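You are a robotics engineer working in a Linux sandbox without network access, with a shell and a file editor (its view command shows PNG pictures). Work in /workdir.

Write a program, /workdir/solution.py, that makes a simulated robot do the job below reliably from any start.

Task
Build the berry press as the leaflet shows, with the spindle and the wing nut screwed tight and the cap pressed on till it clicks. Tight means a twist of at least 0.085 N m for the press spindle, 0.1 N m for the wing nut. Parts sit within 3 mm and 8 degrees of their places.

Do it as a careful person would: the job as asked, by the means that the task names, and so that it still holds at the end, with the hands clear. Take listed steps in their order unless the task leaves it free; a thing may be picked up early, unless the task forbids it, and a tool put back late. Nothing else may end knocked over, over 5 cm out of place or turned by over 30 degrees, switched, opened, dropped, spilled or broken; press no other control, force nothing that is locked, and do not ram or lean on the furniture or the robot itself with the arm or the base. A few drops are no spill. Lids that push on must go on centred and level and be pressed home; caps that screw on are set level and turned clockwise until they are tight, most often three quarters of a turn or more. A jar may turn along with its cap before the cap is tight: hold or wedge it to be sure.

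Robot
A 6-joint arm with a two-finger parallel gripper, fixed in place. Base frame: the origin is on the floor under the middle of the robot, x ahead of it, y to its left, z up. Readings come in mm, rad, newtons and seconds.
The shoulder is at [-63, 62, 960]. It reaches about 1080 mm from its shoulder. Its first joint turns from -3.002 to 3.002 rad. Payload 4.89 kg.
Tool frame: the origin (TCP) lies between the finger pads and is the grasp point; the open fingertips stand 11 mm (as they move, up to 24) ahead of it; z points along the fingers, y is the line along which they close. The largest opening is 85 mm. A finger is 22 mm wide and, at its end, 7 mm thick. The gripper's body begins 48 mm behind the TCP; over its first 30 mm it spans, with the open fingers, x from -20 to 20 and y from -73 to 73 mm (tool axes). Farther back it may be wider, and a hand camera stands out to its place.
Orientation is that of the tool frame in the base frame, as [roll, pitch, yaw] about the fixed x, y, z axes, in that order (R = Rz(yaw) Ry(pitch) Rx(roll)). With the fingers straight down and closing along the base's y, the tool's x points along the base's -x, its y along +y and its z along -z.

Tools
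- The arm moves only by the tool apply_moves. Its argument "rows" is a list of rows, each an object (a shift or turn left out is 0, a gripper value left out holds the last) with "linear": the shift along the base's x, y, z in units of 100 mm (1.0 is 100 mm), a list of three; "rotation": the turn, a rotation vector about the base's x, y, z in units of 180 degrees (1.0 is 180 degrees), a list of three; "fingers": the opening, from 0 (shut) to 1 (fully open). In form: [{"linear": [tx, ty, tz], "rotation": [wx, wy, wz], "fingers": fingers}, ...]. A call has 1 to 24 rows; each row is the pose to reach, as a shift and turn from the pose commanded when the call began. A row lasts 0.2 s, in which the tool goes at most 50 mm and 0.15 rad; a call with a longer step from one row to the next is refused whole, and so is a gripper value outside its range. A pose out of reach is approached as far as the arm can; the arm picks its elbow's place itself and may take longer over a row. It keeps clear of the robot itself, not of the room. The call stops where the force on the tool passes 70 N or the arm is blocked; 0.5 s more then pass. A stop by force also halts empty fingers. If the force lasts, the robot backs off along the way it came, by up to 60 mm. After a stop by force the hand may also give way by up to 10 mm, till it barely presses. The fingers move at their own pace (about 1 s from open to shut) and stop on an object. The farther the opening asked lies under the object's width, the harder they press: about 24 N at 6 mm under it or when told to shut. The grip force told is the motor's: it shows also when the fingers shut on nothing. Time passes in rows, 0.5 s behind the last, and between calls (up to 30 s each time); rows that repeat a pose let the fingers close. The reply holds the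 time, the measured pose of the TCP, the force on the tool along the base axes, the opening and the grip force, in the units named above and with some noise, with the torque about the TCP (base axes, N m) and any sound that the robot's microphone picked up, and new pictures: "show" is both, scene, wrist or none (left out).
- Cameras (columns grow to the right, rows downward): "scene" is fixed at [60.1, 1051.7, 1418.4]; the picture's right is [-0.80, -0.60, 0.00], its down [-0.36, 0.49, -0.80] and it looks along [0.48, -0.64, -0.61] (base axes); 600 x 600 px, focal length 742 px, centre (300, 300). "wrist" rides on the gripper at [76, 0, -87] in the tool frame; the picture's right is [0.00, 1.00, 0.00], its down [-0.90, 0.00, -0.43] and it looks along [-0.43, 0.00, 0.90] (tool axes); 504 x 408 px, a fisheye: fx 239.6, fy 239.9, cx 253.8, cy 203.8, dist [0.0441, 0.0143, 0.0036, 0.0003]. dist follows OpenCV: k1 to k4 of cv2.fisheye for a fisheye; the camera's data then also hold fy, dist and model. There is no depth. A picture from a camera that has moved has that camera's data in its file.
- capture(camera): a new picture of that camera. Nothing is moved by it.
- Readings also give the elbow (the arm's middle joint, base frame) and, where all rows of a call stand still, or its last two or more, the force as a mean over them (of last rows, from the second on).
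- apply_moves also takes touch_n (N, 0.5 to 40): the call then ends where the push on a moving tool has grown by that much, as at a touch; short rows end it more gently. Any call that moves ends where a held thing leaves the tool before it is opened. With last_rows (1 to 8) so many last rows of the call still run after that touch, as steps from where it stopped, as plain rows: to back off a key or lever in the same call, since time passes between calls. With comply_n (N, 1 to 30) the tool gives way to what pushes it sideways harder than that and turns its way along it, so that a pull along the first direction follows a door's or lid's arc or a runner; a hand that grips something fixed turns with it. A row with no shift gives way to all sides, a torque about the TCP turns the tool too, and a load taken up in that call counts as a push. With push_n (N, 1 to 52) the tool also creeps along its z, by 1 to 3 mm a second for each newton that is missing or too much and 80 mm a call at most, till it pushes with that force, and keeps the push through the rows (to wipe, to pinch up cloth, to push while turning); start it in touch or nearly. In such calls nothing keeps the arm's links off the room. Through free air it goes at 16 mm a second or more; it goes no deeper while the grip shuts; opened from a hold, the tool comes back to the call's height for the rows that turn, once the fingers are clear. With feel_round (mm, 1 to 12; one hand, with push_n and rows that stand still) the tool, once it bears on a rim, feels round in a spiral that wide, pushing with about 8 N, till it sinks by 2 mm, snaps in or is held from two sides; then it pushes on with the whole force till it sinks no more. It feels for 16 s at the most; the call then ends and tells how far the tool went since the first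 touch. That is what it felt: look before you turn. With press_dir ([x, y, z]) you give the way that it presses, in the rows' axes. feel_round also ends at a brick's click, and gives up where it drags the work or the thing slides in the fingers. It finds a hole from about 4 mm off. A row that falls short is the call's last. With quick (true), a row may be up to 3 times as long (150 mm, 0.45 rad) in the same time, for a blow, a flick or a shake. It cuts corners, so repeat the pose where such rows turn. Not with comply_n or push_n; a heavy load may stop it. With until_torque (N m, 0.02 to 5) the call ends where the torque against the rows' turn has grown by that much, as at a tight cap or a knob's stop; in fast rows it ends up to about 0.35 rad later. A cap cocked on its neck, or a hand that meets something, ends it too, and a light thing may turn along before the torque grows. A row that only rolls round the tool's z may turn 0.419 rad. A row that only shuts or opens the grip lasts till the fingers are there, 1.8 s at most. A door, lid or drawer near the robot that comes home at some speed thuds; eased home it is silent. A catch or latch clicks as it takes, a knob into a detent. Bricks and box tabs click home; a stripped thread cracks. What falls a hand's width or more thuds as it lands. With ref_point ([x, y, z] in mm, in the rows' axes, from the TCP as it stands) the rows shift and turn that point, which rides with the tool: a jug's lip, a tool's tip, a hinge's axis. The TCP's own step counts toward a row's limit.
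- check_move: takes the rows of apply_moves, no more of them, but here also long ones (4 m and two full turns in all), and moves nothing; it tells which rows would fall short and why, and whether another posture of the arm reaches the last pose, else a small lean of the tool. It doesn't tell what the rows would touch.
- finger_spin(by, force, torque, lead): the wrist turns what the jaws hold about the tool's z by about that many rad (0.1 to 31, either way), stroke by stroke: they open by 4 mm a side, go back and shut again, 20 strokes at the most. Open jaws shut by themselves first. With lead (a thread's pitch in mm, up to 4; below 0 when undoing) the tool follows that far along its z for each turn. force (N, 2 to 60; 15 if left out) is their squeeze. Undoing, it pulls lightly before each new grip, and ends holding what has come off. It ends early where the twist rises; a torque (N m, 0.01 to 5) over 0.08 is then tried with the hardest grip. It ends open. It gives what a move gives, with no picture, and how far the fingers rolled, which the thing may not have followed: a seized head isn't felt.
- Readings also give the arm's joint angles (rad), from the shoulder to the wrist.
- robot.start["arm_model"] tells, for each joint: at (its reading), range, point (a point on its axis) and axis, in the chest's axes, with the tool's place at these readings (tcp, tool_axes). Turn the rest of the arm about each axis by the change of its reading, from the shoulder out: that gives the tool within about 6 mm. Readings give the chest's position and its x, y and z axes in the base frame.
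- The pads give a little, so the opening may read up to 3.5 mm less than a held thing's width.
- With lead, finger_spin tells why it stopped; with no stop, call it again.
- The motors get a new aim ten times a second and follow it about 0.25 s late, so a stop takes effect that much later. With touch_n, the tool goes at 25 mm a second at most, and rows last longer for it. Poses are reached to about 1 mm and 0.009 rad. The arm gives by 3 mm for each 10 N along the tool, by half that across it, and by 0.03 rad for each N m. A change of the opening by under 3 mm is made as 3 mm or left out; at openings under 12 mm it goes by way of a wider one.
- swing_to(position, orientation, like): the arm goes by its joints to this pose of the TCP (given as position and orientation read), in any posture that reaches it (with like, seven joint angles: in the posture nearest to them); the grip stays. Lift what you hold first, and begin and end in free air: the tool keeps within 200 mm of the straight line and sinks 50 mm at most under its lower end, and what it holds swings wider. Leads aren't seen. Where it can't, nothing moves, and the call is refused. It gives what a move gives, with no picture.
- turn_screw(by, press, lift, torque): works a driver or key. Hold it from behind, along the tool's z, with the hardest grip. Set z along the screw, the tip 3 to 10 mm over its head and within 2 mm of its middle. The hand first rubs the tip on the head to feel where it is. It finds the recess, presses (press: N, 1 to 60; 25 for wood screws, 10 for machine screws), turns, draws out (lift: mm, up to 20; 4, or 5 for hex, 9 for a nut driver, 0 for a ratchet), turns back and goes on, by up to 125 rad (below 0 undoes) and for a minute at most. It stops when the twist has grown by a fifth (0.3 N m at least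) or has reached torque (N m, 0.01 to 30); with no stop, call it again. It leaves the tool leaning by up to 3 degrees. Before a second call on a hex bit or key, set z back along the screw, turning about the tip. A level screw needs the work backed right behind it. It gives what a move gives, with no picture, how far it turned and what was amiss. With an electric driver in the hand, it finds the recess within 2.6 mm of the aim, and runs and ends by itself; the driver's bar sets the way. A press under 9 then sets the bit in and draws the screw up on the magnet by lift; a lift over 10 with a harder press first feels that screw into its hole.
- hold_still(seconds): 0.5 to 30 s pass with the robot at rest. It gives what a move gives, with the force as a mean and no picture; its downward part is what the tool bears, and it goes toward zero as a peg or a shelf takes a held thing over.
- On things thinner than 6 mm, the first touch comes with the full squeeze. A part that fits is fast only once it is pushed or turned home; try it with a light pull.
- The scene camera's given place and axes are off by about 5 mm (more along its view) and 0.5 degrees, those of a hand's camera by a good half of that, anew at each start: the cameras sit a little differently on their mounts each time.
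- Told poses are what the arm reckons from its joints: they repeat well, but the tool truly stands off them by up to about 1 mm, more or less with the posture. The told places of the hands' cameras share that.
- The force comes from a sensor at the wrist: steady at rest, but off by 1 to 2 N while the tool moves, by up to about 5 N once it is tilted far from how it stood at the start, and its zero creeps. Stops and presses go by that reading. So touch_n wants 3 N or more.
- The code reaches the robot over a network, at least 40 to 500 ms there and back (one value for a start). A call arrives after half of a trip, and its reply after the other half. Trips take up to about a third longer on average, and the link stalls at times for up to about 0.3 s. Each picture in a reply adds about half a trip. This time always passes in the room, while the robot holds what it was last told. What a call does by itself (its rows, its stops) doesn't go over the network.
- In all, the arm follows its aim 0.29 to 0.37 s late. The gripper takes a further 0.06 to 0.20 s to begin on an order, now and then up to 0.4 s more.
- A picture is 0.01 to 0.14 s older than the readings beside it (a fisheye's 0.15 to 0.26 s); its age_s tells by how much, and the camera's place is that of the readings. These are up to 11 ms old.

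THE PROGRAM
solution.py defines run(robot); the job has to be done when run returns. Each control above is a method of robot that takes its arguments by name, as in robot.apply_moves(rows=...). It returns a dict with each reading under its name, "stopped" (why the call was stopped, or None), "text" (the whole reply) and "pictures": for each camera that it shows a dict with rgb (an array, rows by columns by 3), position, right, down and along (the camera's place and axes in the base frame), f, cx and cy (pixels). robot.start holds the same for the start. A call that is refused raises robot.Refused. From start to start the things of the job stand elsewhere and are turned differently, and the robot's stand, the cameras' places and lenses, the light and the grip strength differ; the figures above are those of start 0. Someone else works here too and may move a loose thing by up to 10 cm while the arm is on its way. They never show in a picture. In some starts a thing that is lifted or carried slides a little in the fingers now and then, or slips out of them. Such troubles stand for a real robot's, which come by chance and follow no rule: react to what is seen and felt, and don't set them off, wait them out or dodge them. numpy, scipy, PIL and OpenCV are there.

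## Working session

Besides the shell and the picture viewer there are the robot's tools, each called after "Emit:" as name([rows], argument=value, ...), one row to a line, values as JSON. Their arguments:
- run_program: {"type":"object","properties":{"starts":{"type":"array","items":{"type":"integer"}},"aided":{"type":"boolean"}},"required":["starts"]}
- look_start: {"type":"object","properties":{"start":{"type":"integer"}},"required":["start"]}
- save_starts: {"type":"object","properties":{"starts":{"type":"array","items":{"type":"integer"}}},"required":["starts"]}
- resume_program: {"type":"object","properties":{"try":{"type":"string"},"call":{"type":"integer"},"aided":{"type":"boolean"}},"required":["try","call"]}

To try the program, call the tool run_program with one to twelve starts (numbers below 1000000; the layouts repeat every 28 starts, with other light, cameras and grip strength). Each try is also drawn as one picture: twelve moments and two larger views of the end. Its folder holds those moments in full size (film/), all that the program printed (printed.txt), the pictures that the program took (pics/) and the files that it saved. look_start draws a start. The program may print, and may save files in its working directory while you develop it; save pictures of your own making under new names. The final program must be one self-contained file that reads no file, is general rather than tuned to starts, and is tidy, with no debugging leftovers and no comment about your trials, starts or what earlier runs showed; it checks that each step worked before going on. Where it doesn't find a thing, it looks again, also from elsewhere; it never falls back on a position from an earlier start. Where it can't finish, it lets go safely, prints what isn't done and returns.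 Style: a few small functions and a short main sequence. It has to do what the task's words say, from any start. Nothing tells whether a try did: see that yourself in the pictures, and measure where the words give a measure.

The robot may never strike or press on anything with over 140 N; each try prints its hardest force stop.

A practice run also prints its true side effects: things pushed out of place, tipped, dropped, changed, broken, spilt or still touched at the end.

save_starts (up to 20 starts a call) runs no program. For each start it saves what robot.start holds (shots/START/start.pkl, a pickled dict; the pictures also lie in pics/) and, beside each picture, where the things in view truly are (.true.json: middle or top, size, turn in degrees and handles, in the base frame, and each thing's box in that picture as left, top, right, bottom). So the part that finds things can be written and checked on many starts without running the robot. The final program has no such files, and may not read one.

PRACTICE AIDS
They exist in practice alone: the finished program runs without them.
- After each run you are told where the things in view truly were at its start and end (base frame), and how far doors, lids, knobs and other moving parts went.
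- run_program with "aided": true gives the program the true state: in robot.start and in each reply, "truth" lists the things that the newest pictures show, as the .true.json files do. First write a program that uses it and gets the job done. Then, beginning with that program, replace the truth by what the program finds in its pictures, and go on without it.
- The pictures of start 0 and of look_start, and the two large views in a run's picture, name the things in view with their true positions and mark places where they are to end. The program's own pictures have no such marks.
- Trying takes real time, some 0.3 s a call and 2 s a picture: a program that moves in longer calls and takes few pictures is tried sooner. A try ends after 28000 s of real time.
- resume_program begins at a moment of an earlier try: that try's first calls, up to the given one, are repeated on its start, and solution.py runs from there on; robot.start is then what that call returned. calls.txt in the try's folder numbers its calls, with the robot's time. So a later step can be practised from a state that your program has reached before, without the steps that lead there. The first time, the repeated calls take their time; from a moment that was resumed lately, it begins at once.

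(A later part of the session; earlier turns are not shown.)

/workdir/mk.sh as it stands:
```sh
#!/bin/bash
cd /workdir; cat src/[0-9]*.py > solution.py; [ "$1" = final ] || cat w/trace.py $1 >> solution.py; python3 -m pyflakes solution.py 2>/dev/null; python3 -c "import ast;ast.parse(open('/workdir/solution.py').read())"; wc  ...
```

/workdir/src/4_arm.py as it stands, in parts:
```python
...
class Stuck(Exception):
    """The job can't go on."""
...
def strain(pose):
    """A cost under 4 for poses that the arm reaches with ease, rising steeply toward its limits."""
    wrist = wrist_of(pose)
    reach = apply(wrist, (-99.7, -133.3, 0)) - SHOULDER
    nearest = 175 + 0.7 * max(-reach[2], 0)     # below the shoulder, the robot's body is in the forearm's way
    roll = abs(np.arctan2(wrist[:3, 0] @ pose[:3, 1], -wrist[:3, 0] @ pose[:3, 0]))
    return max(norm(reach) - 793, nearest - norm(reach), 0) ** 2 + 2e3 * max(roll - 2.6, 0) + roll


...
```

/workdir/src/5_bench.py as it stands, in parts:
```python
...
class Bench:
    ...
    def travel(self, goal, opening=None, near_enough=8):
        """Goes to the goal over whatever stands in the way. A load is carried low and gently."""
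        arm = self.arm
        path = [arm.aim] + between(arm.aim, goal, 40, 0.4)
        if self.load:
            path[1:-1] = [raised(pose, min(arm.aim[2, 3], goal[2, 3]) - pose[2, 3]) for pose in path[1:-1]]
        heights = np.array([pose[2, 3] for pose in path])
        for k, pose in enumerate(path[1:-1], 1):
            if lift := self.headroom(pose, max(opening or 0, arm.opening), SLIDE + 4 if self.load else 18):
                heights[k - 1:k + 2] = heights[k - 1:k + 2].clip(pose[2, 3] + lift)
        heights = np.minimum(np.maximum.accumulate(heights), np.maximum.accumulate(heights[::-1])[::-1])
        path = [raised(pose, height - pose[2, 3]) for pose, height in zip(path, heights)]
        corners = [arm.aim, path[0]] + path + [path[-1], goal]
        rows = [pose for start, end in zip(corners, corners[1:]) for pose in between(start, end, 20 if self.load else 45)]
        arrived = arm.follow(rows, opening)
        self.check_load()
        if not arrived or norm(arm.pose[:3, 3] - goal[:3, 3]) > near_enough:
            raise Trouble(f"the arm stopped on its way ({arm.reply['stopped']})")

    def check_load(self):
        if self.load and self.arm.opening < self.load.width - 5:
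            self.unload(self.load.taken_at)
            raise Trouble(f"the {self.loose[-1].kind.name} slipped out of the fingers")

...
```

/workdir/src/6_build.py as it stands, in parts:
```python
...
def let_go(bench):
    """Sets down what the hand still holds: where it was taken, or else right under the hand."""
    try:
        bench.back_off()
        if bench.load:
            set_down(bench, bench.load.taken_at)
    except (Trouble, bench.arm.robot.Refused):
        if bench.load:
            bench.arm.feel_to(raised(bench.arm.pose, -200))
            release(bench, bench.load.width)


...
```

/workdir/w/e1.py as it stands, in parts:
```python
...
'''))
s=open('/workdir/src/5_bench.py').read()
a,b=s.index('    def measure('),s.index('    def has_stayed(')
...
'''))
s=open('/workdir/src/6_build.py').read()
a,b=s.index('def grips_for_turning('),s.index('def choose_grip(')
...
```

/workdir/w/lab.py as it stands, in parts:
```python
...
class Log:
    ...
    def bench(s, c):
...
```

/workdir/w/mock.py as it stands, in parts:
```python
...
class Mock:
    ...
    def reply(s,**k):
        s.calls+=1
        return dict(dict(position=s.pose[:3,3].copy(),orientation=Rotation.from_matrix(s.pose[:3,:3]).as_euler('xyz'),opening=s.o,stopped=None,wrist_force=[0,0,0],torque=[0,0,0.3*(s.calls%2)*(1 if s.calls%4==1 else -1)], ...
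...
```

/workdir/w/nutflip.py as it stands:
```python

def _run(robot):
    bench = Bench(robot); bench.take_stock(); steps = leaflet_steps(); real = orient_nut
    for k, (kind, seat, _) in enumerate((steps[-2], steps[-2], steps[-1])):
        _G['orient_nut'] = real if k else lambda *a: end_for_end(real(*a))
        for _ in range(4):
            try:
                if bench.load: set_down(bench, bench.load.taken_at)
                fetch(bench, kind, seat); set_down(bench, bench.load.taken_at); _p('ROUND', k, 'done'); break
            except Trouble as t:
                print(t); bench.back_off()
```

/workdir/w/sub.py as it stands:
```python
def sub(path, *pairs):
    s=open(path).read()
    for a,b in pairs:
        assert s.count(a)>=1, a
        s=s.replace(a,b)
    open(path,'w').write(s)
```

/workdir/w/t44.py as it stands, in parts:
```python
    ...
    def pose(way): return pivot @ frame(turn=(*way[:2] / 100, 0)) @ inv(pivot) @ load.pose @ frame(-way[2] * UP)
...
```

```bash
cd /workdir && cat w/sub.py && cd w && python3 - <<'E'
from sub import sub
sub('/workdir/src/4_arm.py',
("""    return max(norm(reach) - 793, nearest - norm(reach), 0) ** 2 + 2e3 * max(roll - 2.6, 0) + roll
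""","""    fold = np.arcsin(-wrist[:3, 1] @ pose[:3, 2])   # toward the forearm, which the open fingers would touch
    return max(norm(reach) - 793, nearest - norm(reach), 0) ** 2 + 4e3 * max(roll - 2.6, fold - 0.75, 0) + roll
"""))
sub('/workdir/src/5_bench.py',
("""        self.check_load()
        if not arrived or""","""        self.check_load()
        if "force" in str(arm.reply["stopped"]):
            raise Stuck("the hand ran into something")
        if not arrived or"""))
sub('/workdir/src/6_build.py',
("""    except (Trouble, bench.arm.robot.Refused):""","""    except (Trouble, Stuck, bench.arm.robot.Refused):"""))
E
python3 t57.py 029_start70 029_start76 029_start122 029_start82 027_start122 027_start112 025_start82 025_start78 2>&1 | cut -c1-220
```

```text
def sub(path, *pairs):
    s=open(path).read()
    for a,b in pairs:
        assert s.count(a)>=1, a
        s=s.replace(a,b)
    open(path,'w').write(s)
start70 52 wing nut | w26 yaw 22 lean 50 gap 2.2 > yaw -0 lean 65 gap 4.8  || w26 yaw 22 lean 50 gap 2.2 > yaw 90 lean 65 gap 4.8 
start70 94 wing nut | w26 yaw -30 lean 40 gap 3.8 > yaw -30 lean 74 gap 9.6  || w26 yaw -30 lean 40 gap 3.8 > yaw -30 lean 74 gap 9.6 
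start70 109 wing nut | w26 yaw -30 lean 40 gap 3.8 > yaw -30 lean 74 gap 9.6  || w26 yaw -30 lean 40 gap 3.8 > yaw -30 lean 74 gap 9.6 
start70 125 wing nut | w26 yaw -30 lean 40 gap 3.8 > yaw -30 lean 74 gap 9.6  || w26 yaw -30 lean 40 gap 3.8 > yaw -30 lean 74 gap 9.6 
start70 141 wing nut | w26 yaw -30 lean 40 gap 3.7 > yaw -30 lean 74 gap 9.6  || w26 yaw -30 lean 40 gap 3.7 > yaw -30 lean 74 gap 9.6 
start70 177 cap | w21.6 yaw 40 lean 40 gap -22.0 > yaw 30 lean 46 gap 2.2 AWK || w21.6 yaw 40 lean 40 gap -22.0 > yaw 30 lean 46 gap 2.2 AWK
start70 189 cap | w21.6 yaw 41 lean 40 gap -20.7 > yaw 30 lean 46 gap 2.2 AWK || w21.6 yaw 41 lean 40 gap -20.7 > yaw 30 lean 46 gap 2.2 AWK
start70 201 cap | w21.6 yaw 130 lean 40 gap -11.3 > yaw 150 lean 50 gap 1.6 AWK || w21.6 yaw 130 lean 40 gap -11.3 > yaw -60 lean 50 gap 1.6 AWK
029_start70 8 [4. 3.]
start76 41 wing nut | w26 yaw -28 lean 40 gap 3.8 > yaw -30 lean 74 gap 9.8  || w26 yaw -28 lean 50 gap 2.4 > yaw 90 lean 65 gap 4.8 
029_start76 1 [0. 0.]
start122 40 wing nut | w26 yaw -101 lean 40 gap 3.7 > yaw -60 lean 74 gap 10.0  || w26 yaw -101 lean 40 gap 3.7 > yaw -60 lean 74 gap 10.0 
start122 87 wing nut | w26 yaw -60 lean 40 gap 3.9 > yaw -60 lean 74 gap 10.0  || w26 yaw -60 lean 40 gap 3.9 > yaw -60 lean 74 gap 10.0 
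start122 129 cap | w21.6 yaw -60 lean 50 gap 4.2 > yaw -120 lean 39 gap 5.1  || w21.6 yaw 60 lean 50 gap 4.2 > yaw 90 lean 39 gap 4.8 
start122 146 cap | w21.6 yaw 90 lean 40 gap 4.3 > yaw 150 lean 50 gap 1.6  || w21.6 yaw 90 lean 40 gap 4.3 > yaw -90 lean 50 gap 1.6 
029_start122 7 [5. 5.]
start82 39 wing nut | w26 yaw -38 lean 50 gap -0.7 > yaw -30 lean 65 gap 6.7 AWK || w26 yaw -38 lean 50 gap -0.7 > yaw 90 lean 65 gap 6.7 AWK
start82 55 wing nut | w26 yaw -57 lean 40 gap 3.7 > yaw -90 lean 74 gap 10.0  || w26 yaw -57 lean 40 gap 3.7 > yaw -90 lean 74 gap 10.0 
start82 69 wing nut | w26 yaw -58 lean 40 gap 3.6 > yaw -90 lean 74 gap 10.0  || w26 yaw -58 lean 40 gap 3.6 > yaw -90 lean 74 gap 10.0 
start82 114 wing nut | w26 yaw -89 lean 40 gap 3.7 > yaw -90 lean 74 gap 10.0  || w26 yaw -89 lean 40 gap 3.7 > yaw -90 lean 74 gap 10.0 
start82 156 cap | w21.6 yaw 90 lean 50 gap 2.5 > yaw 120 lean 40 gap 4.3  || w21.6 yaw 90 lean 50 gap 2.5 > yaw 120 lean 40 gap 4.3 
start82 176 cap | w21.6 yaw 116 lean 50 gap 2.9 > yaw 120 lean 40 gap 3.1  || w21.6 yaw 116 lean 50 gap 2.9 > yaw 120 lean 40 gap 3.1 
029_start82 9 [6. 5.]
start122 481 cap | w21.6 yaw -60 lean 50 gap 4.4 > yaw -60 lean 38 gap 5.2  || w21.6 yaw -90 lean 40 gap 5.5 > yaw -90 lean 48 gap 3.6 
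start122 494 cap | w21.6 yaw -59 lean 50 gap 3.0 > yaw -60 lean 40 gap 3.1  || w21.6 yaw -59 lean 40 gap 4.5 > yaw -60 lean 50 gap 1.6 
027_start122 22 [3. 3.]
start112 398 wing nut | w26 yaw -87 lean 40 gap 3.8 > yaw -30 lean 74 gap 9.8  || w26 yaw -87 lean 40 gap 3.8 > yaw -30 lean 74 gap 9.8 
start112 424 wing nut | w26 yaw -30 lean 40 gap 3.8 > yaw -30 lean 74 gap 9.8  || w26 yaw -30 lean 40 gap 3.8 > yaw -30 lean 74 gap 9.8 
start112 449 wing nut | w26 yaw -31 lean 40 gap 3.8 > yaw -30 lean 74 gap 9.8  || w26 yaw -31 lean 40 gap 3.8 > yaw -30 lean 74 gap 9.8 
start112 475 wing nut | w26 yaw -31 lean 40 gap 3.7 > yaw -30 lean 74 gap 9.8  || w26 yaw -31 lean 40 gap 3.7 > yaw -30 lean 74 gap 9.8 
027_start112 24 [2. 3.]
start82 498 cap | w21.6 yaw -30 lean 40 gap 3.4 > yaw -30 lean 50 gap 2.8  || w21.6 yaw 90 lean 50 gap 2.6 > yaw 90 lean 40 gap 4.3 
start82 511 cap | w21.6 yaw -29 lean 50 gap 2.9 > yaw -30 lean 40 gap 3.1  || w21.6 yaw -29 lean 50 gap 2.9 > yaw -30 lean 40 gap 3.1 
start82 524 cap | w21.6 yaw -30 lean 50 gap 2.6 > yaw -30 lean 40 gap 4.3  || w21.6 yaw 90 lean 50 gap 2.6 > yaw 90 lean 40 gap 4.3 
start82 537 cap | w21.6 yaw -30 lean 50 gap 3.1 > yaw -30 lean 40 gap 3.1  || w21.6 yaw -30 lean 40 gap 4.6 > yaw -30 lean 50 gap 1.6 
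025_start82 24 [4. 4.]
start78 471 cap | w21.6 yaw 46 lean 50 gap 2.9 > yaw -30 lean 40 gap 3.1  || w21.6 yaw 46 lean 50 gap 2.9 > yaw -30 lean 40 gap 3.1 
025_start78 20 [1. 2.]
```

```bash
cd /workdir && grep -h "cap ends\|nut ends" runs/029_*/trace.txt | cut -c1-100 | awk '{$1="";print}' | sort | uniq -c | sort -k4 | head -70; grep -v "stayed\|feel\|^\[.*\]    [a-z]" runs/029_start82/trace.txt | cut -c1-200 | tail -32
```

```text
      1  274.8 c131] cap ends 1 middle 9 face 10 slant 90
      1  262.7 c129] cap ends 2 middle 1 face 73 slant 178
      1  249.2 c124] cap ends 2 middle 100 face 64 slant 0
      1  334.0 c160] cap ends 2 middle 106 face 72 slant 0
      1  351.2 c177] cap ends 2 middle 124 face 129 slant 86
      1  303.2 c144] cap ends 2 middle 124 face 67 slant 0
      1  373.0 c189] cap ends 2 middle 131 face 134 slant 86
      1  302.1 c146] cap ends 2 middle 16 face 17 slant 90
      1  256.6 c122] cap ends 2 middle 161 face 96 slant 0
      1  384.2 c156] cap ends 2 middle 2 face 78 slant 180
      1  488.2 c190] cap ends 2 middle 65 face 56 slant 0
      1  297.6 c148] cap ends 2 middle 76 face 65 slant 0
      1  394.2 c201] cap ends 2 middle 80 face 128 slant 90
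      1  316.1 c148] cap ends 2 middle 83 face 55 slant 0
      1  450.0 c176] cap ends 2 middle 9 face 8 slant 90
      1  98.9 c39] nut ends 1 [0.49, 0.38] slant 15
      1  285.6 c114] nut ends 1 [0.54, 0.39] slant 180
      1  176.6 c81] nut ends 1 [0.56, 0.33] slant 180
      1  252.0 c99] nut ends 1 [0.56, 0.35] slant 180
      1  351.4 c142] nut ends 1 [0.56, 0.43] slant 0
      1  95.0 c38] nut ends 1 [0.57, 0.44] slant 0 changed
      1  148.8 c66] nut ends 1 [0.58, 0.35] slant 180
      1  180.3 c69] nut ends 1 [0.59, 0.35] slant 0
      1  227.8 c108] nut ends 1 [0.59, 0.48] slant 0
      1  149.0 c55] nut ends 1 [0.62, 0.36] slant 0
      1  110.1 c39] nut ends 1 [0.63, 0.43] slant 13
      1  168.3 c82] nut ends 2 [0.53, 0.34] slant 180
      1  136.1 c59] nut ends 2 [0.54, 0.43] slant 0
      1  98.2 c41] nut ends 2 [0.54, 0.43] slant 0
      1  103.6 c40] nut ends 2 [0.54, 0.47] slant 0
      1  216.0 c105] nut ends 2 [0.55, 0.38] slant 180
      1  118.1 c52] nut ends 2 [0.56, 0.46] slant 0
      1  147.4 c59] nut ends 2 [0.56, 0.48] slant 0
      1  139.5 c65] nut ends 2 [0.57, 0.32] slant 180
      1  268.6 c134] nut ends 2 [0.57, 0.42] slant 0
      1  276.1 c141] nut ends 2 [0.57, 0.42] slant 180
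      1  98.5 c40] nut ends 2 [0.57, 0.46] slant 0
      1  98.4 c41] nut ends 2 [0.58, 0.35] slant 10
      1  187.1 c88] nut ends 2 [0.58, 0.39] slant 180
      1  191.2 c94] nut ends 2 [0.58, 0.45] slant 180 changed
      1  248.0 c116] nut ends 2 [0.58, 0.46] slant 0 changed
      1  103.4 c41] nut ends 2 [0.58, 0.4] slant 180
      1  217.8 c109] nut ends 2 [0.59, 0.43] slant 180
      1  247.2 c125] nut ends 2 [0.59, 0.44] slant 180
      1  156.3 c70] nut ends 2 [0.6, 0.41] slant 180
      1  158.5 c69] nut ends 2 [0.6, 0.41] slant 180
      1  189.9 c86] nut ends 2 [0.6, 0.41] slant 180
      1  237.0 c106] nut ends 2 [0.6, 0.44] slant 180
      1  292.6 c135] nut ends 2 [0.6, 0.47] slant 0 changed
      1  186.3 c87] nut ends 2 [0.61, 0.41] slant 180
      1  206.9 c89] nut ends 2 [0.61, 0.41] slant 180
      1  224.7 c111] nut ends 2 [0.61, 0.47] slant 0
      1  239.4 c116] nut ends 2 [0.61, 0.54] slant 0
[ 110.1 c39]   grip w 26 yaw -38 lean 0 gap 5.0 | yaw 120 lean 0 gap 10.0 | cost 60 1 12
[ 149.0 c55]   nut ends 1 [0.62, 0.36] slant 0 
[ 149.0 c55] measure True wing nut [324.8 193.5 749.9] yaw -56.8 tilt 0.0 s 0.58 d[-0.4 -1.4 18.3] r[-169.5    3.8  -11.1] [0.53, 0.6, 0.62, 0.36, 0.62, 0.36]
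[ 149.0 c55]   grip w 26 yaw -57 lean 40 gap 3.7 | yaw -90 lean 74 gap 10.0 | cost 1 2 20
the wing nut slipped out of the fingers
[ 180.3 c69]   nut ends 1 [0.59, 0.35] slant 0 
[ 180.3 c69] measure True wing nut [323.5 192.7 749.8] yaw -57.5 tilt 0.0 s 0.55 d[ 0.1  1.5 16.1] r[-179.7   -1.4    0.2] [0.5, 0.58, 0.59, 0.35, 0.59, 0.35]
[ 180.3 c69]   grip w 26 yaw 122 lean 40 gap 3.6 | yaw -90 lean 74 gap 10.0 | cost 3 3 20
[ 226.1 c85] measure False wing nut [323.9 195.4 750. ] yaw -91.0 tilt 0.0 s 0.06 d[-37.7  -1.2  -7.9] r[-0.7 65.1 -0.8] [0.05, 0.07]
[ 252.0 c99]   nut ends 1 [0.56, 0.35] slant 180 
[ 252.0 c99] measure True wing nut [324.4 162.2 765.9] yaw -0.0 tilt 0.0 s 0.49 d[0.4 0.  0. ] r[-0.  -0.  -0.7] [0.52, 0.45, 0.56, 0.35, 0.56, 0.35]
[ 252.0 c99]   grip w 26 yaw 91 lean 0 gap 3.1 | yaw 81 lean 0 gap 10.0 | cost 0 1 24
[ 272.8 c108] ROUND 0 done
[ 285.6 c114]   nut ends 1 [0.54, 0.39] slant 180 
[ 285.6 c114] measure True wing nut [324.7 162.1 765.9] yaw -0.0 tilt 0.0 s 0.51 d[ 0.1  0.3 16.3] r[-179.8   -0.1   -0.3] [0.49, 0.52, 0.54, 0.39, 0.54, 0.39]
[ 285.6 c114]   grip w 26 yaw -89 lean 40 gap 3.7 | yaw -90 lean 74 gap 10.0 | cost 0 2 20
[ 325.6 c128] measure False wing nut [328.2 191.2 750. ] yaw -87.4 tilt 0.0 s -0.01 d[-35.9   3.6 -11.5] r[ 1.5 65.4  2.3] [0.02, -0.04]
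[ 351.4 c142]   nut ends 1 [0.56, 0.43] slant 0 
[ 351.4 c142] measure True wing nut [323.8 161.6 749.9] yaw 90.6 tilt 0.0 s 0.54 d[ 0.4 -0.1 16. ] r[180.   -3.8  -0. ] [0.55, 0.52, 0.56, 0.43, 0.56, 0.43]
[ 351.4 c142]   grip w 26 yaw -89 lean 0 gap 3.1 | yaw 81 lean 0 gap 10.0 | cost 0 2 24
[ 376.4 c152] ROUND 1 done
[ 384.2 c156]   cap ends 2 middle 2 face 78 slant 180
[ 384.2 c156] measure True cap [433.2 106.7 758.8] yaw -0.0 tilt 0.0 s 0.56 d[ 0.6 -0.4 -0.1] r[0. 0. 0.] [0.55, 0.5]
[ 384.2 c156]   grip w 21.6 yaw 90 lean 50 gap 2.5 | yaw 120 lean 40 gap 4.3 | cost 1 2 28
[ 450.0 c176]   cap ends 2 middle 9 face 8 slant 90
[ 450.0 c176] measure True cap [426.5 195.5 760.5] yaw 116.4 tilt 90.0 s 0.45 d[-1.3 -1.2 14.9] r[ -1.2 179.2  -1.2] [0.43, 0.41]
[ 450.0 c176]   grip w 21.6 yaw 116 lean 50 gap 2.9 | yaw 120 lean 40 gap 3.1 | cost 0 2 25
[ 488.2 c190]   cap ends 2 middle 65 face 56 slant 0
[ 488.2 c190] measure True cap [474.4 470.2 768.4] yaw -0.0 tilt 0.0 s 0.66 d[-1.6 -0.1 17.7] r[-155.6  -90.    -0.1] [0.6, 0.64]
[ 488.2 c190]   grip w 21.6 yaw 30 lean 0 gap 7.2 | yaw 51 lean 0 gap 10.0 | cost 0 0 4
[ 509.0 c199] ROUND 2 done
[ 509.0 c199] cpu 53 views 63
```

```bash
cd /workdir && grep -v "^\[.*\]    [a-z]" runs/029_start70/trace.txt | cut -c1-220 | tail -52
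```

```text
the arm stopped on its way (stopped in row 2: the force on the tool passed its limit at 322 N (the readings are from after the stop); the commanded pose is now the measured one)
the arm stopped on its way (stopped in row 6: the force on the tool passed its limit at 217 N (the readings are from after the stop); the commanded pose is now the measured one)
the arm stopped on its way (stopped in row 1: the force on the tool passed its limit at 89 N (the readings are from after the stop); the commanded pose is now the measured one)
the arm stopped on its way (stopped in row 7: the force on the tool passed its limit at 180 N (the readings are from after the stop); the commanded pose is now the measured one)
[ 167.4 c78] measure False wing nut [361.4 251.6 785.9] yaw 151.4 tilt 70.0 s 0.06 d[ 2.3 -0.1 -8.7] r[-0.3 -5.1  1.5] [0.0, 0.06]
[ 191.2 c94]   nut ends 2 [0.58, 0.45] slant 180 changed
[ 191.2 c94] measure True wing nut [348.1 259.2 749.9] yaw 150.2 tilt 0.0 s 0.48 d[ 0.1  0.9 -0.1] r[0.  0.  0.5] [0.39, 0.54]
[ 191.2 c94]   grip w 26 yaw -30 lean 40 gap 3.8 | yaw -30 lean 74 gap 9.6 | cost 0 1 20
[ 195.8 c96]   stayed wing nut True d[0.6 0.6 0. ] r[ 0.  -0.   0.4] s 0.53
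[ 199.3 c97]   feel -0.4  [ 0.4 -0.4] F [0.5, -0.4, 1.2] o 40.0
the wing nut slipped out of the fingers
[ 217.8 c109]   nut ends 2 [0.59, 0.43] slant 180 
[ 217.8 c109] measure True wing nut [347.8 259.3 766. ] yaw -0.0 tilt 0.0 s 0.55 d[0.3 0.1 0. ] r[0.  0.1 0.3] [0.49, 0.59]
[ 217.8 c109]   grip w 26 yaw -30 lean 50 gap 2.3 | yaw -30 lean 65 gap 10.0 | cost 0 1 30
[ 222.5 c111]   stayed wing nut True d[1.2 0.3 0. ] r[0.  0.  0.1] s 0.46
[ 226.2 c112]   feel -0.2  [-0.3 -0.3] F [1.8, -1.0, 1.5] o 40.4
the wing nut slipped out of the fingers
[ 247.2 c125]   nut ends 2 [0.59, 0.44] slant 180 
[ 247.2 c125] measure True wing nut [348.7 259.5 766. ] yaw -0.0 tilt 0.0 s 0.54 d[-0.7  0.8 -0.1] r[ 0.  -0.1  0.5] [0.48, 0.58]
[ 247.2 c125]   grip w 26 yaw -30 lean 40 gap 3.8 | yaw -30 lean 74 gap 9.6 | cost 0 1 19
[ 251.8 c127]   stayed wing nut True d[1.  0.1 0. ] r[0.  0.  0.3] s 0.53
[ 255.4 c128]   feel 0.2  [-0.2 -0.2] F [1.6, -1.3, 1.4] o 39.6
the wing nut slipped out of the fingers
[ 276.1 c141]   nut ends 2 [0.57, 0.42] slant 180 
[ 276.1 c141] measure True wing nut [348.9 260.3 765.9] yaw -0.0 tilt 0.0 s 0.54 d[0.2 1.  0.1] r[-0.  -0.  -0.1] [0.48, 0.58]
[ 276.1 c141]   grip w 26 yaw -30 lean 50 gap 2.3 | yaw -30 lean 65 gap 4.8 | cost 20 0 30
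[ 280.6 c143]   stayed wing nut True d[-0.2 -0.3  0. ] r[-0.   0.  -0.2] s 0.51
[ 284.4 c144]   feel -0.5  [ 0.3 -0.4] F [-0.2, -0.8, -0.2] o 40.0
[ 296.5 c148]   feel 4.2 touch [ 0.  -0.2] F [2.1, -1.1, 1.6] o 26.0
the arm stopped on its way (stopped in row 1: the force on the tool passed its limit at 397 N (the readings are from after the stop); the commanded pose is now the measured one)
the arm stopped on its way (stopped in row 1: the force on the tool passed its limit at 266 N (the readings are from after the stop); the commanded pose is now the measured one)
[ 319.9 c161] measure False cap [288.5 326.4 759.3] yaw -154.5 tilt 171.4 s 0.02 d[-11.1  -5.6   9.1] r[1.9 8.3 0.1] [0.03, -0.0]
[ 351.2 c177]   cap ends 2 middle 124 face 129 slant 86
[ 351.2 c177] measure True cap [428.6 400.1 763.7] yaw -139.6 tilt 93.8 s 0.38 d[-3.2  1.2 12.2] r[176.2  -0.3   5.8] [0.36, 0.36]
[ 351.2 c177]   grip w 21.6 yaw 40 lean 40 gap -22.0 | yaw 30 lean 46 gap 2.2 | cost 20 0 14634
[ 351.2 c177]   grip w 18.5 yaw -50 lean 0 gap -4.5 | yaw 150 lean 0 gap 7.1 | cost 0 1 2773
[ 356.1 c179]   stayed cap False d[0.2 0.9 2.4] r[-1.8 -0.   0.1] s 0.10
the cap has moved
[ 373.0 c189]   cap ends 2 middle 131 face 134 slant 86
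[ 373.0 c189] measure True cap [414.3 387.9 762.3] yaw 41.1 tilt 85.8 s 0.37 d[ 0.1 -0.2 -0.3] r[-0.8 -0.4  0.6] [0.33, 0.36]
[ 373.0 c189]   grip w 21.6 yaw 41 lean 40 gap -20.7 | yaw 30 lean 46 gap 2.2 | cost 20 0 13973
[ 373.0 c189]   grip w 21.6 yaw 41 lean 34 gap -2.6 | yaw -120 lean 34 gap 1.5 | cost 36 0 1792
[ 379.9 c191]   stayed cap False d[ 0.5 -0.9  6.6] r[-0.4  0.   0. ] s -0.01
the cap has moved
[ 394.2 c201]   cap ends 2 middle 80 face 128 slant 90
[ 394.2 c201] measure True cap [432.1 389.  755.8] yaw 128.6 tilt 89.6 s 0.33 d[  7.4 -10.8  13.6] r[-89.1   2.    2.2] [0.37, 0.23]
[ 394.2 c201]   grip w 21.6 yaw 130 lean 40 gap -11.3 | yaw 150 lean 50 gap 1.6 | cost 0 2 9969
[ 394.2 c201]   grip w 18.5 yaw 40 lean 0 gap -3.7 | yaw -30 lean 0 gap 6.6 | cost 0 0 2368
[ 398.9 c203]   stayed cap True d[0.1 2.4 0. ] r[-1.4  0.  -0. ] s 0.36
[ 401.0 c204]   feel 12.6 touch [0.4 0.2] F [0.0, -1.0, 0.4] o 32.8
the fingers missed the cap
[ 404.6 c207] cpu 62 views 74
```

```bash
cd /workdir && ./mk.sh w/nutflip.py
```

```text
1368 solution.py
```

Emit:
run_program(starts=[70,76,122,82,66,80], aided=true)

```text
start 70: the program ran to its end; ended at 332 s after 158 calls; force stops 0; side effects: none; picture: runs/031_start70/film.png
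truly, at the start (base frame, mm): iron press pan middle [439.0, 578.0, 769.0], turned 43.0 degrees; oak stave middle [325.0, 900.0, 785.0], turned 0.0 degrees; oak stave middle [325.0, 855.0, 785.0], turned 0.0 degrees; oak stave middle [325.0, 810.0, 785.0], turned 0.0 degrees; oak stave middle [325.0, 765.0, 785.0], turned 0.0 degrees; oak stave middle [325.0, 720.0, 785.0], turned 0.0 degrees; oak stave middle [385.0, 900.0, 785.0], turned 0.0 degrees; oak stave middle [385.0, 855.0, 785.0], turned 0.0 degrees; oak stave middle [385.0, 810.0, 785.0], turned 0.0 degrees; oak stave middle [385.0, 765.0, 785.0], turned 0.0 degrees; oak stave middle [385.0, 720.0, 785.0], turned 0.0 degrees; steel hoop middle [495.0, 810.0, 757.0], turned -90.0 degrees; pressing plate middle [505.0, 310.0, 783.0], turned -90.0 degrees; pressing block middle [400.0, 405.0, 757.0], turned -90.0 degrees; pressing block middle [296.0, 385.0, 757.0], turned 37.0 degrees; thrust washer middle [498.0, 138.0, 744.0], turned -102.0 degrees
truly, at the end (base frame, mm): iron press pan middle [439.0, 578.0, 769.0], turned 43.0 degrees; oak stave middle [325.0, 900.0, 785.0], turned 0.0 degrees; oak stave middle [325.0, 855.0, 785.0], turned 0.0 degrees; oak stave middle [325.0, 810.0, 785.0], turned 0.0 degrees; oak stave middle [325.0, 765.0, 785.0], turned 0.0 degrees; oak stave middle [325.0, 720.0, 785.0], turned 0.0 degrees; oak stave middle [385.0, 900.0, 785.0], turned 0.0 degrees; oak stave middle [385.0, 855.0, 785.0], turned 0.0 degrees; oak stave middle [385.0, 810.0, 785.0], turned 0.0 degrees; oak stave middle [385.0, 765.0, 785.0], turned 0.0 degrees; oak stave middle [385.0, 720.0, 785.0], turned 0.0 degrees; steel hoop middle [495.0, 810.0, 757.0], turned -90.0 degrees; pressing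 plate middle [505.0, 310.0, 783.0], turned -90.0 degrees; pressing block middle [400.0, 405.0, 757.0], turned -90.0 degrees; pressing block middle [296.0, 385.0, 757.0], turned 37.0 degrees; thrust washer middle [498.0, 138.0, 744.0], turned -102.0 degrees

start 76: the program ran to its end; ended at 468 s after 216 calls; force stops 0; side effects: none; picture: runs/031_start76/film.png
truly, at the start (base frame, mm): iron press pan middle [324.0, 529.0, 769.0], turned 53.0 degrees; oak stave middle [325.0, 850.0, 785.0], turned 0.0 degrees; oak stave middle [325.0, 805.0, 785.0], turned 0.0 degrees; oak stave middle [325.0, 760.0, 785.0], turned 0.0 degrees; oak stave middle [325.0, 715.0, 785.0], turned 0.0 degrees; oak stave middle [325.0, 670.0, 785.0], turned 0.0 degrees; oak stave middle [385.0, 850.0, 785.0], turned 0.0 degrees; oak stave middle [385.0, 805.0, 785.0], turned 0.0 degrees; oak stave middle [385.0, 760.0, 785.0], turned 0.0 degrees; oak stave middle [385.0, 715.0, 785.0], turned 0.0 degrees; oak stave middle [385.0, 670.0, 785.0], turned 0.0 degrees; steel hoop middle [495.0, 760.0, 757.0], turned -90.0 degrees; pressing plate middle [505.0, 260.0, 783.0], turned -90.0 degrees; pressing block middle [400.0, 355.0, 757.0], turned -90.0 degrees; pressing block middle [330.0, 355.0, 757.0], turned -90.0 degrees; thrust washer middle [400.0, 265.0, 754.0], turned -90.0 degrees
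truly, at the end (base frame, mm): iron press pan middle [324.0, 529.0, 769.0], turned 53.0 degrees; oak stave middle [325.0, 850.0, 785.0], turned 0.0 degrees; oak stave middle [325.0, 805.0, 785.0], turned 0.0 degrees; oak stave middle [325.0, 760.0, 785.0], turned 0.0 degrees; oak stave middle [325.0, 715.0, 785.0], turned 0.0 degrees; oak stave middle [325.0, 670.0, 785.0], turned 0.0 degrees; oak stave middle [385.0, 850.0, 785.0], turned 0.0 degrees; oak stave middle [385.0, 805.0, 785.0], turned 0.0 degrees; oak stave middle [385.0, 760.0, 785.0], turned 0.0 degrees; oak stave middle [385.0, 715.0, 785.0], turned 0.0 degrees; oak stave middle [385.0, 670.0, 785.0], turned 0.0 degrees; steel hoop middle [495.0, 760.0, 757.0], turned -90.0 degrees; pressing plate middle [495.0, 211.0, 783.0], turned -101.0 degrees; pressing block middle [400.0, 355.0, 757.0], turned -90.0 degrees; pressing block middle [330.0, 355.0, 757.0], turned -90.0 degrees; thrust washer middle [400.0, 265.0, 754.0], turned -90.0 degrees
the cap has moved

start 122: the program ran to its end; ended at 353 s after 171 calls; force stops 0; side effects: none; picture: runs/031_start122/film.png
truly, at the start (base frame, mm): iron press pan middle [555.0, 420.0, 769.0], turned -90.0 degrees; oak stave middle [425.0, 750.0, 785.0], turned 0.0 degrees; oak stave middle [425.0, 705.0, 785.0], turned 0.0 degrees; oak stave middle [425.0, 660.0, 785.0], turned 0.0 degrees; oak stave middle [425.0, 615.0, 785.0], turned 0.0 degrees; oak stave middle [425.0, 570.0, 785.0], turned 0.0 degrees; oak stave middle [485.0, 750.0, 785.0], turned 0.0 degrees; oak stave middle [485.0, 705.0, 785.0], turned 0.0 degrees; oak stave middle [485.0, 660.0, 785.0], turned 0.0 degrees; oak stave middle [485.0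, 615.0, 785.0], turned 0.0 degrees; oak stave middle [485.0, 570.0, 785.0], turned 0.0 degrees; steel hoop middle [595.0, 660.0, 757.0], turned -90.0 degrees; pressing plate middle [605.0, 160.0, 783.0], turned -90.0 degrees; pressing block middle [390.0, 331.0, 757.0], turned -117.0 degrees; pressing block middle [430.0, 255.0, 757.0], turned -90.0 degrees; thrust washer middle [624.0, 58.0, 754.0], turned 83.0 degrees
truly, at the end (base frame, mm): iron press pan middle [555.0, 420.0, 769.0], turned -90.0 degrees; oak stave middle [425.0, 750.0, 785.0], turned 0.0 degrees; oak stave middle [425.0, 705.0, 785.0], turned 0.0 degrees; oak stave middle [425.0, 660.0, 785.0], turned 0.0 degrees; oak stave middle [425.0, 615.0, 785.0], turned 0.0 degrees; oak stave middle [425.0, 570.0, 785.0], turned 0.0 degrees; oak stave middle [485.0, 750.0, 785.0], turned 0.0 degrees; oak stave middle [485.0, 705.0, 785.0], turned 0.0 degrees; oak stave middle [485.0, 660.0, 785.0], turned 0.0 degrees; oak stave middle [485.0, 615.0, 785.0], turned 0.0 degrees; oak stave middle [485.0, 570.0, 785.0], turned 0.0 degrees; steel hoop middle [595.0, 660.0, 757.0], turned -90.0 degrees; pressing plate middle [605.0, 160.0, 783.0], turned -90.0 degrees; pressing block middle [390.0, 331.0, 757.0], turned -117.0 degrees; pressing block middle [430.0, 255.0, 757.0], turned -90.0 degrees; thrust washer middle [624.0, 58.0, 754.0], turned 83.0 degrees

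start 82: the program ran to its end; ended at 443 s after 179 calls; force stops 0; side effects: none; picture: runs/031_start82/film.png
truly, at the start (base frame, mm): iron press pan middle [325.0, 554.0, 769.0], turned 81.0 degrees; oak stave middle [325.0, 850.0, 785.0], turned 0.0 degrees; oak stave middle [325.0, 805.0, 785.0], turned 0.0 degrees; oak stave middle [325.0, 760.0, 785.0], turned 0.0 degrees; oak stave middle [325.0, 715.0, 785.0], turned 0.0 degrees; oak stave middle [325.0, 670.0, 785.0], turned 0.0 degrees; oak stave middle [385.0, 850.0, 785.0], turned 0.0 degrees; oak stave middle [385.0, 805.0, 785.0], turned 0.0 degrees; oak stave middle [385.0, 760.0, 785.0], turned 0.0 degrees; oak stave middle [385.0, 715.0, 785.0], turned 0.0 degrees; oak stave middle [385.0, 670.0, 785.0], turned 0.0 degrees; steel hoop middle [495.0, 760.0, 757.0], turned -90.0 degrees; pressing plate middle [505.0, 260.0, 783.0], turned -90.0 degrees; pressing block middle [400.0, 355.0, 757.0], turned -90.0 degrees; pressing block middle [299.0, 343.0, 757.0], turned 125.0 degrees; thrust washer middle [400.0, 265.0, 754.0], turned -90.0 degrees
truly, at the end (base frame, mm): iron press pan middle [325.0, 554.0, 769.0], turned 81.0 degrees; oak stave middle [325.0, 850.0, 785.0], turned 0.0 degrees; oak stave middle [325.0, 805.0, 785.0], turned 0.0 degrees; oak stave middle [325.0, 760.0, 785.0], turned 0.0 degrees; oak stave middle [325.0, 715.0, 785.0], turned 0.0 degrees; oak stave middle [325.0, 670.0, 785.0], turned 0.0 degrees; oak stave middle [385.0, 850.0, 785.0], turned 0.0 degrees; oak stave middle [385.0, 805.0, 785.0], turned 0.0 degrees; oak stave middle [385.0, 760.0, 785.0], turned 0.0 degrees; oak stave middle [385.0, 715.0, 785.0], turned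 0.0 degrees; oak stave middle [385.0, 670.0, 785.0], turned 0.0 degrees; steel hoop middle [495.0, 760.0, 757.0], turned -90.0 degrees; pressing plate middle [505.0, 260.0, 783.0], turned -90.0 degrees; pressing block middle [400.0, 355.0, 757.0], turned -90.0 degrees; pressing block middle [299.0, 343.0, 757.0], turned 125.0 degrees; thrust washer middle [400.0, 265.0, 754.0], turned -90.0 degrees

start 66: the program ran to its end; ended at 606 s after 246 calls; force stops 0; side effects: none; picture: runs/031_start66/film.png
truly, at the start (base frame, mm): iron press pan middle [555.0, 420.0, 769.0], turned -90.0 degrees; oak stave middle [425.0, 750.0, 785.0], turned 0.0 degrees; oak stave middle [425.0, 705.0, 785.0], turned 0.0 degrees; oak stave middle [425.0, 660.0, 785.0], turned 0.0 degrees; oak stave middle [425.0, 615.0, 785.0], turned 0.0 degrees; oak stave middle [425.0, 570.0, 785.0], turned 0.0 degrees; oak stave middle [485.0, 750.0, 785.0], turned 0.0 degrees; oak stave middle [485.0, 705.0, 785.0], turned 0.0 degrees; oak stave middle [485.0, 660.0, 785.0], turned 0.0 degrees; oak stave middle [485.0, 615.0, 785.0], turned 0.0 degrees; oak stave middle [485.0, 570.0, 785.0], turned 0.0 degrees; steel hoop middle [595.0, 660.0, 757.0], turned -90.0 degrees; pressing plate middle [605.0, 160.0, 783.0], turned -90.0 degrees; pressing block middle [390.0, 331.0, 757.0], turned -117.0 degrees; pressing block middle [430.0, 255.0, 757.0], turned -90.0 degrees; thrust washer middle [624.0, 58.0, 754.0], turned 83.0 degrees
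truly, at the end (base frame, mm): iron press pan middle [555.0, 420.0, 769.0], turned -90.0 degrees; oak stave middle [425.0, 750.0, 785.0], turned 0.0 degrees; oak stave middle [425.0, 705.0, 785.0], turned 0.0 degrees; oak stave middle [425.0, 660.0, 785.0], turned 0.0 degrees; oak stave middle [425.0, 615.0, 785.0], turned 0.0 degrees; oak stave middle [425.0, 570.0, 785.0], turned 0.0 degrees; oak stave middle [485.0, 750.0, 785.0], turned 0.0 degrees; oak stave middle [485.0, 705.0, 785.0], turned 0.0 degrees; oak stave middle [485.0, 660.0, 785.0], turned 0.0 degrees; oak stave middle [485.0, 615.0, 785.0], turned 0.0 degrees; oak stave middle [485.0, 570.0, 785.0], turned 0.0 degrees; steel hoop middle [595.0, 660.0, 757.0], turned -90.0 degrees; pressing plate middle [605.0, 160.0, 783.0], turned -90.0 degrees; pressing block middle [390.0, 331.0, 757.0], turned -117.0 degrees; pressing block middle [500.0, 312.0, 757.0], turned -87.0 degrees; thrust washer middle [624.0, 58.0, 754.0], turned 83.0 degrees
the fingers missed the cap
the fingers missed the cap
the fingers missed the cap
the fingers missed the cap

start 80: the program ran to its end; ended at 267 s after 127 calls; force stops 0; side effects: none; picture: runs/031_start80/film.png
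truly, at the start (base frame, mm): iron press pan middle [472.0, 541.0, 769.0], turned -173.0 degrees; oak stave middle [375.0, 850.0, 785.0], turned 0.0 degrees; oak stave middle [375.0, 805.0, 785.0], turned 0.0 degrees; oak stave middle [375.0, 760.0, 785.0], turned 0.0 degrees; oak stave middle [375.0, 715.0, 785.0], turned 0.0 degrees; oak stave middle [375.0, 670.0, 785.0], turned 0.0 degrees; oak stave middle [435.0, 850.0, 785.0], turned 0.0 degrees; oak stave middle [435.0, 805.0, 785.0], turned 0.0 degrees; oak stave middle [435.0, 760.0, 785.0], turned 0.0 degrees; oak stave middle [435.0, 715.0, 785.0], turned 0.0 degrees; oak stave middle [435.0, 670.0, 785.0], turned 0.0 degrees; steel hoop middle [545.0, 760.0, 757.0], turned -90.0 degrees; pressing plate middle [555.0, 260.0, 783.0], turned -90.0 degrees; pressing block middle [450.0, 355.0, 757.0], turned -90.0 degrees; pressing block middle [380.0, 355.0, 757.0], turned -90.0 degrees; thrust washer middle [369.0, 235.0, 754.0], turned 102.0 degrees
truly, at the end (base frame, mm): iron press pan middle [472.0, 541.0, 769.0], turned -173.0 degrees; oak stave middle [375.0, 850.0, 785.0], turned 0.0 degrees; oak stave middle [375.0, 805.0, 785.0], turned 0.0 degrees; oak stave middle [375.0, 760.0, 785.0], turned 0.0 degrees; oak stave middle [375.0, 715.0, 785.0], turned 0.0 degrees; oak stave middle [375.0, 670.0, 785.0], turned 0.0 degrees; oak stave middle [435.0, 850.0, 785.0], turned 0.0 degrees; oak stave middle [435.0, 805.0, 785.0], turned 0.0 degrees; oak stave middle [435.0, 760.0, 785.0], turned 0.0 degrees; oak stave middle [435.0, 715.0, 785.0], turned 0.0 degrees; oak stave middle [435.0, 670.0, 785.0], turned 0.0 degrees; steel hoop middle [545.0, 760.0, 757.0], turned -90.0 degrees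; pressing plate middle [555.0, 260.0, 783.0], turned -90.0 degrees; pressing block middle [450.0, 355.0, 757.0], turned -90.0 degrees; pressing block middle [380.0, 355.0, 757.0], turned -90.0 degrees; thrust washer middle [369.0, 235.0, 754.0], turned 102.0 degrees
```

```bash
cd /workdir; grep -v "^\[.*\]    [a-z]" runs/031_start66/trace.txt | cut -c1-220 | tail -48
```

```text
[ 286.9 c119]   feel 0.4  [-0.3 -0.4] F [-0.6, -0.1, 0.0] o 40.0
[ 296.4 c123]   feel 2.9 touch [ 0.3 -0.2] F [-0.3, -0.6, 0.5] o 26.0
[ 299.8 c125] ROUND 1 done
[ 307.4 c129]   cap ends 2 middle 1 face 62 slant 178
[ 307.4 c129] measure True cap [409.4   3.9 742.5] yaw -0.0 tilt 1.5 s 0.65 d[0.7 0.4 2.3] r[-1.3 -0.9 -0. ] [0.69, 0.55]
[ 307.4 c129]   grip w 21.6 yaw 60 lean 50 gap 4.5 | yaw 90 lean 39 gap 4.7 | cost 1 2 15
[ 316.8 c131]   stayed cap True d[-2.1  3.9  0.1] r[-0.  0.  0.] s 0.39
[ 320.3 c132]   feel 0.1  [-0.  -0.2] F [1.6, -0.3, -2.0] o 35.6
[ 333.6 c136]   feel 3.4 touch [0.  0.4] F [-0.4, -0.2, 2.4] o 20.5
[ 352.6 c146]   cap ends 2 middle 12 face 13 slant 90
[ 352.6 c146] measure True cap [523.7 253.8 760.5] yaw -91.3 tilt 90.0 s 0.58 d[-0.6  0.7  0.2] r[  1.7   4.2 179.8] [0.56, 0.53]
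[ 352.6 c146]   grip w 21.6 yaw 89 lean 40 gap 4.4 | yaw -90 lean 50 gap 1.6 | cost 3 2 30
[ 359.8 c148]   stayed cap True d[ 0.  -0.5 -0.9] r[-1.3  0.   0. ] s 0.51
[ 363.3 c149]   feel -0.0  [ 0.2 -0.1] F [0.9, -0.3, -1.3] o 35.6
[ 379.0 c154]   feel 17.0 touch [-0.2  0.1] F [1.5, 0.1, 0.1] o 21.6
[ 383.2 c156]   feel 14.6 touch [-0.1  0.1] F [0.8, 0.5, -1.5] o 21.6
[ 412.5 c167]   cap ends 2 middle 1 face 6 slant 98
[ 412.5 c167] measure True cap [529.  270.2 760.5] yaw -81.7 tilt 97.9 s 0.52 d[-0.  -5.5  8.6] r[ 128.1    6.3 -120.1] [0.36, 0.61]
[ 412.5 c167]   grip w 21.6 yaw 98 lean 50 gap -0.3 | yaw 150 lean 48 gap 1.9 | cost 1 2 631
[ 412.5 c167]   grip w 18.5 yaw 8 lean 0 gap 5.3 | yaw -60 lean 0 gap 7.6 | cost 0 0 11
[ 417.5 c169]   stayed cap True d[ 0.   0.8 -0.1] r[-0.2  0.  -0. ] s 0.52
[ 420.7 c170]   feel 8.4 touch [0.6 0.3] F [-0.4, 0.4, 0.1] o 33.1
the fingers missed the cap
[ 466.2 c189]   cap ends 2 middle 1 face 7 slant 96
[ 466.2 c189] measure True cap [531.1 252.4 759.3] yaw 96.6 tilt 84.1 s 0.52 d[-1.1  0.4 18.2] r[-179.8   -5.7   -2.7] [0.57, 0.4]
[ 466.2 c189]   grip w 21.6 yaw 97 lean 50 gap 1.1 | yaw 150 lean 46 gap 2.2 | cost 1 2 67
[ 473.4 c191]   stayed cap True d[ 0.3  0.5 -3. ] r[ 1.  -0.   0.1] s 0.50
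[ 477.0 c192]   feel -0.3  [0.4 0. ] F [1.1, 0.3, -1.1] o 35.2
[ 489.8 c196]   feel 8.5 touch [ 0.1 -0.2] F [-0.5, 0.0, 0.6] o 21.6
[ 507.4 c204]   cap ends 2 middle 94 face 67 slant 0
[ 507.4 c204] measure True cap [525.2 271.2 768.3] yaw -0.0 tilt 0.0 s 0.62 d[-1.5  0.8 16.7] r[173.6  45.8  -0.5] [0.56, 0.62]
[ 507.4 c204]   grip w 21.6 yaw 30 lean 0 gap 7.0 | yaw 30 lean 0 gap 10.0 | cost 0 0 4
[ 511.7 c206]   stayed cap True d[-0.2 -0.5  0. ] r[-0.  0.  0.] s 0.58
[ 514.7 c207]   feel 7.3 touch [0.4 0.3] F [-0.6, -0.8, 0.6] o 36.1
the fingers missed the cap
[ 549.6 c222]   cap ends 2 middle 100 face 76 slant 0
[ 549.6 c222] measure True cap [525.  271.1 768.4] yaw -0.0 tilt 0.0 s 0.64 d[ 0.4 -0.3  0.1] r[-0.  -0.  -0.1] [0.57, 0.64]
[ 549.6 c222]   grip w 21.6 yaw 0 lean 0 gap 7.1 | yaw 30 lean 0 gap 10.0 | cost 0 0 4
[ 554.1 c224]   stayed cap True d[-0.2 -0.2  0. ] r[-0. -0.  0.] s 0.54
[ 557.2 c225]   feel 7.2 touch [0.5 0.3] F [-0.5, 0.0, 0.2] o 35.6
the fingers missed the cap
[ 593.0 c240]   cap ends 2 middle 101 face 75 slant 0
[ 593.0 c240] measure True cap [525.1 271.1 749.9] yaw 0.0 tilt 0.0 s 0.62 d[ 0.5 -0.2 18.6] r[180.   -0.1  -0. ] [0.55, 0.63]
[ 593.0 c240]   grip w 21.6 yaw 60 lean 0 gap 7.1 | yaw 30 lean 0 gap 10.0 | cost 0 1 4
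[ 598.0 c242]   stayed cap True d[0. 0. 0.] r[ 0. -0. -0.] s 0.54
[ 601.0 c243]   feel 7.4 touch [ 1.1 -0.2] F [-0.6, -0.2, 0.5] o 35.6
the fingers missed the cap
[ 605.5 c246] cpu 88 views 87
```

```bash
cd /workdir && grep -v "^\[.*\]    [a-z]" runs/031_start76/trace.txt | cut -c1-220 | tail -26
```

```text
[ 360.5 c161]   cap ends 2 middle 138 face 76 slant 2
[ 360.5 c161] measure True cap [444.3 204.7 779.2] yaw -126.3 tilt 177.8 s 0.62 d[ 0.5 -0.9  1. ] r[-0.6 -2.7 -0. ] [0.54, 0.63]
[ 360.5 c161]   grip w 21.6 yaw -0 lean 2 gap 10.0 | yaw 53 lean 0 gap 10.0 | cost 0 0 0
[ 364.3 c163]   stayed cap False d[-5.2 -0.2 -0.2] r[-0. -0. -0.] s 0.35
the cap has moved
[ 378.5 c173]   cap ends 2 middle 14 face 17 slant 89
[ 378.5 c173] measure True cap [448.9 196.4 767.6] yaw 131.5 tilt 89.3 s 0.28 d[ 5.  -8.1  6.9] r[-98.1  43.3  97.2] [0.28, 0.26]
[ 378.5 c173]   grip w 21.6 yaw -49 lean 40 gap 10.0 | yaw -60 lean 49 gap 1.7 | cost 0 1 0
[ 383.8 c175]   stayed cap True d[-0.1 -0.2 -5.7] r[ 1.2 -0.  -0. ] s 0.27
[ 386.4 c176]   feel 0.6  [-0.1  0.2] F [0.3, 0.4, 4.2] o 35.6
[ 396.0 c180]   feel 14.2 touch [ 0.7 -0.3] F [-0.6, -0.3, -0.5] o 21.6
[ 399.3 c182]   feel 14.2 touch [ 0.3 -0.2] F [0.0, -0.4, 1.5] o 21.6
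[ 419.6 c193]   cap ends 2 middle 1 face 10 slant 96
[ 419.6 c193] measure True cap [420.9 199.7 761.4] yaw -62.1 tilt 95.7 s 0.68 d[ 4.4 -0.9  7.2] r[-131.3   -2.4  119.1] [0.67, 0.62]
[ 419.6 c193]   grip w 21.6 yaw 120 lean 50 gap 2.9 | yaw 150 lean 46 gap 2.2 | cost 1 3 25
[ 425.5 c195]   stayed cap True d[ 0.4 -0.5 -4. ] r[0. 0. 0.] s 0.47
[ 428.1 c196]   feel -0.7  [0.6 0. ] F [-0.4, 0.1, -1.3] o 36.0
[ 439.2 c200]   feel 3.7 touch [ 0.4 -0.2] F [1.0, 1.1, 1.3] o 21.6
[ 451.2 c207]   cap ends 2 middle 121 face 63 slant 0
[ 451.2 c207] measure True cap [424.2 195.  768.3] yaw -0.0 tilt 0.0 s 0.70 d[-0.8  0.4 17.8] r[172.7  50.3  -0.3] [0.66, 0.67]
[ 451.2 c207]   grip w 21.6 yaw 0 lean 0 gap 7.0 | yaw 53 lean 0 gap 10.0 | cost 0 0 4
[ 454.5 c209]   stayed cap True d[ 0.1  0.  -0. ] r[-0. -0. -0.] s 0.61
[ 456.9 c210]   feel -0.2  [ 0.3 -0.2] F [0.2, 0.3, 0.5] o 35.6
[ 465.1 c214]   feel 2.8 touch [-0.1  0.3] F [-0.4, 0.8, 1.1] o 21.6
[ 467.7 c216] ROUND 2 done
[ 467.7 c216] cpu 55 views 72
```

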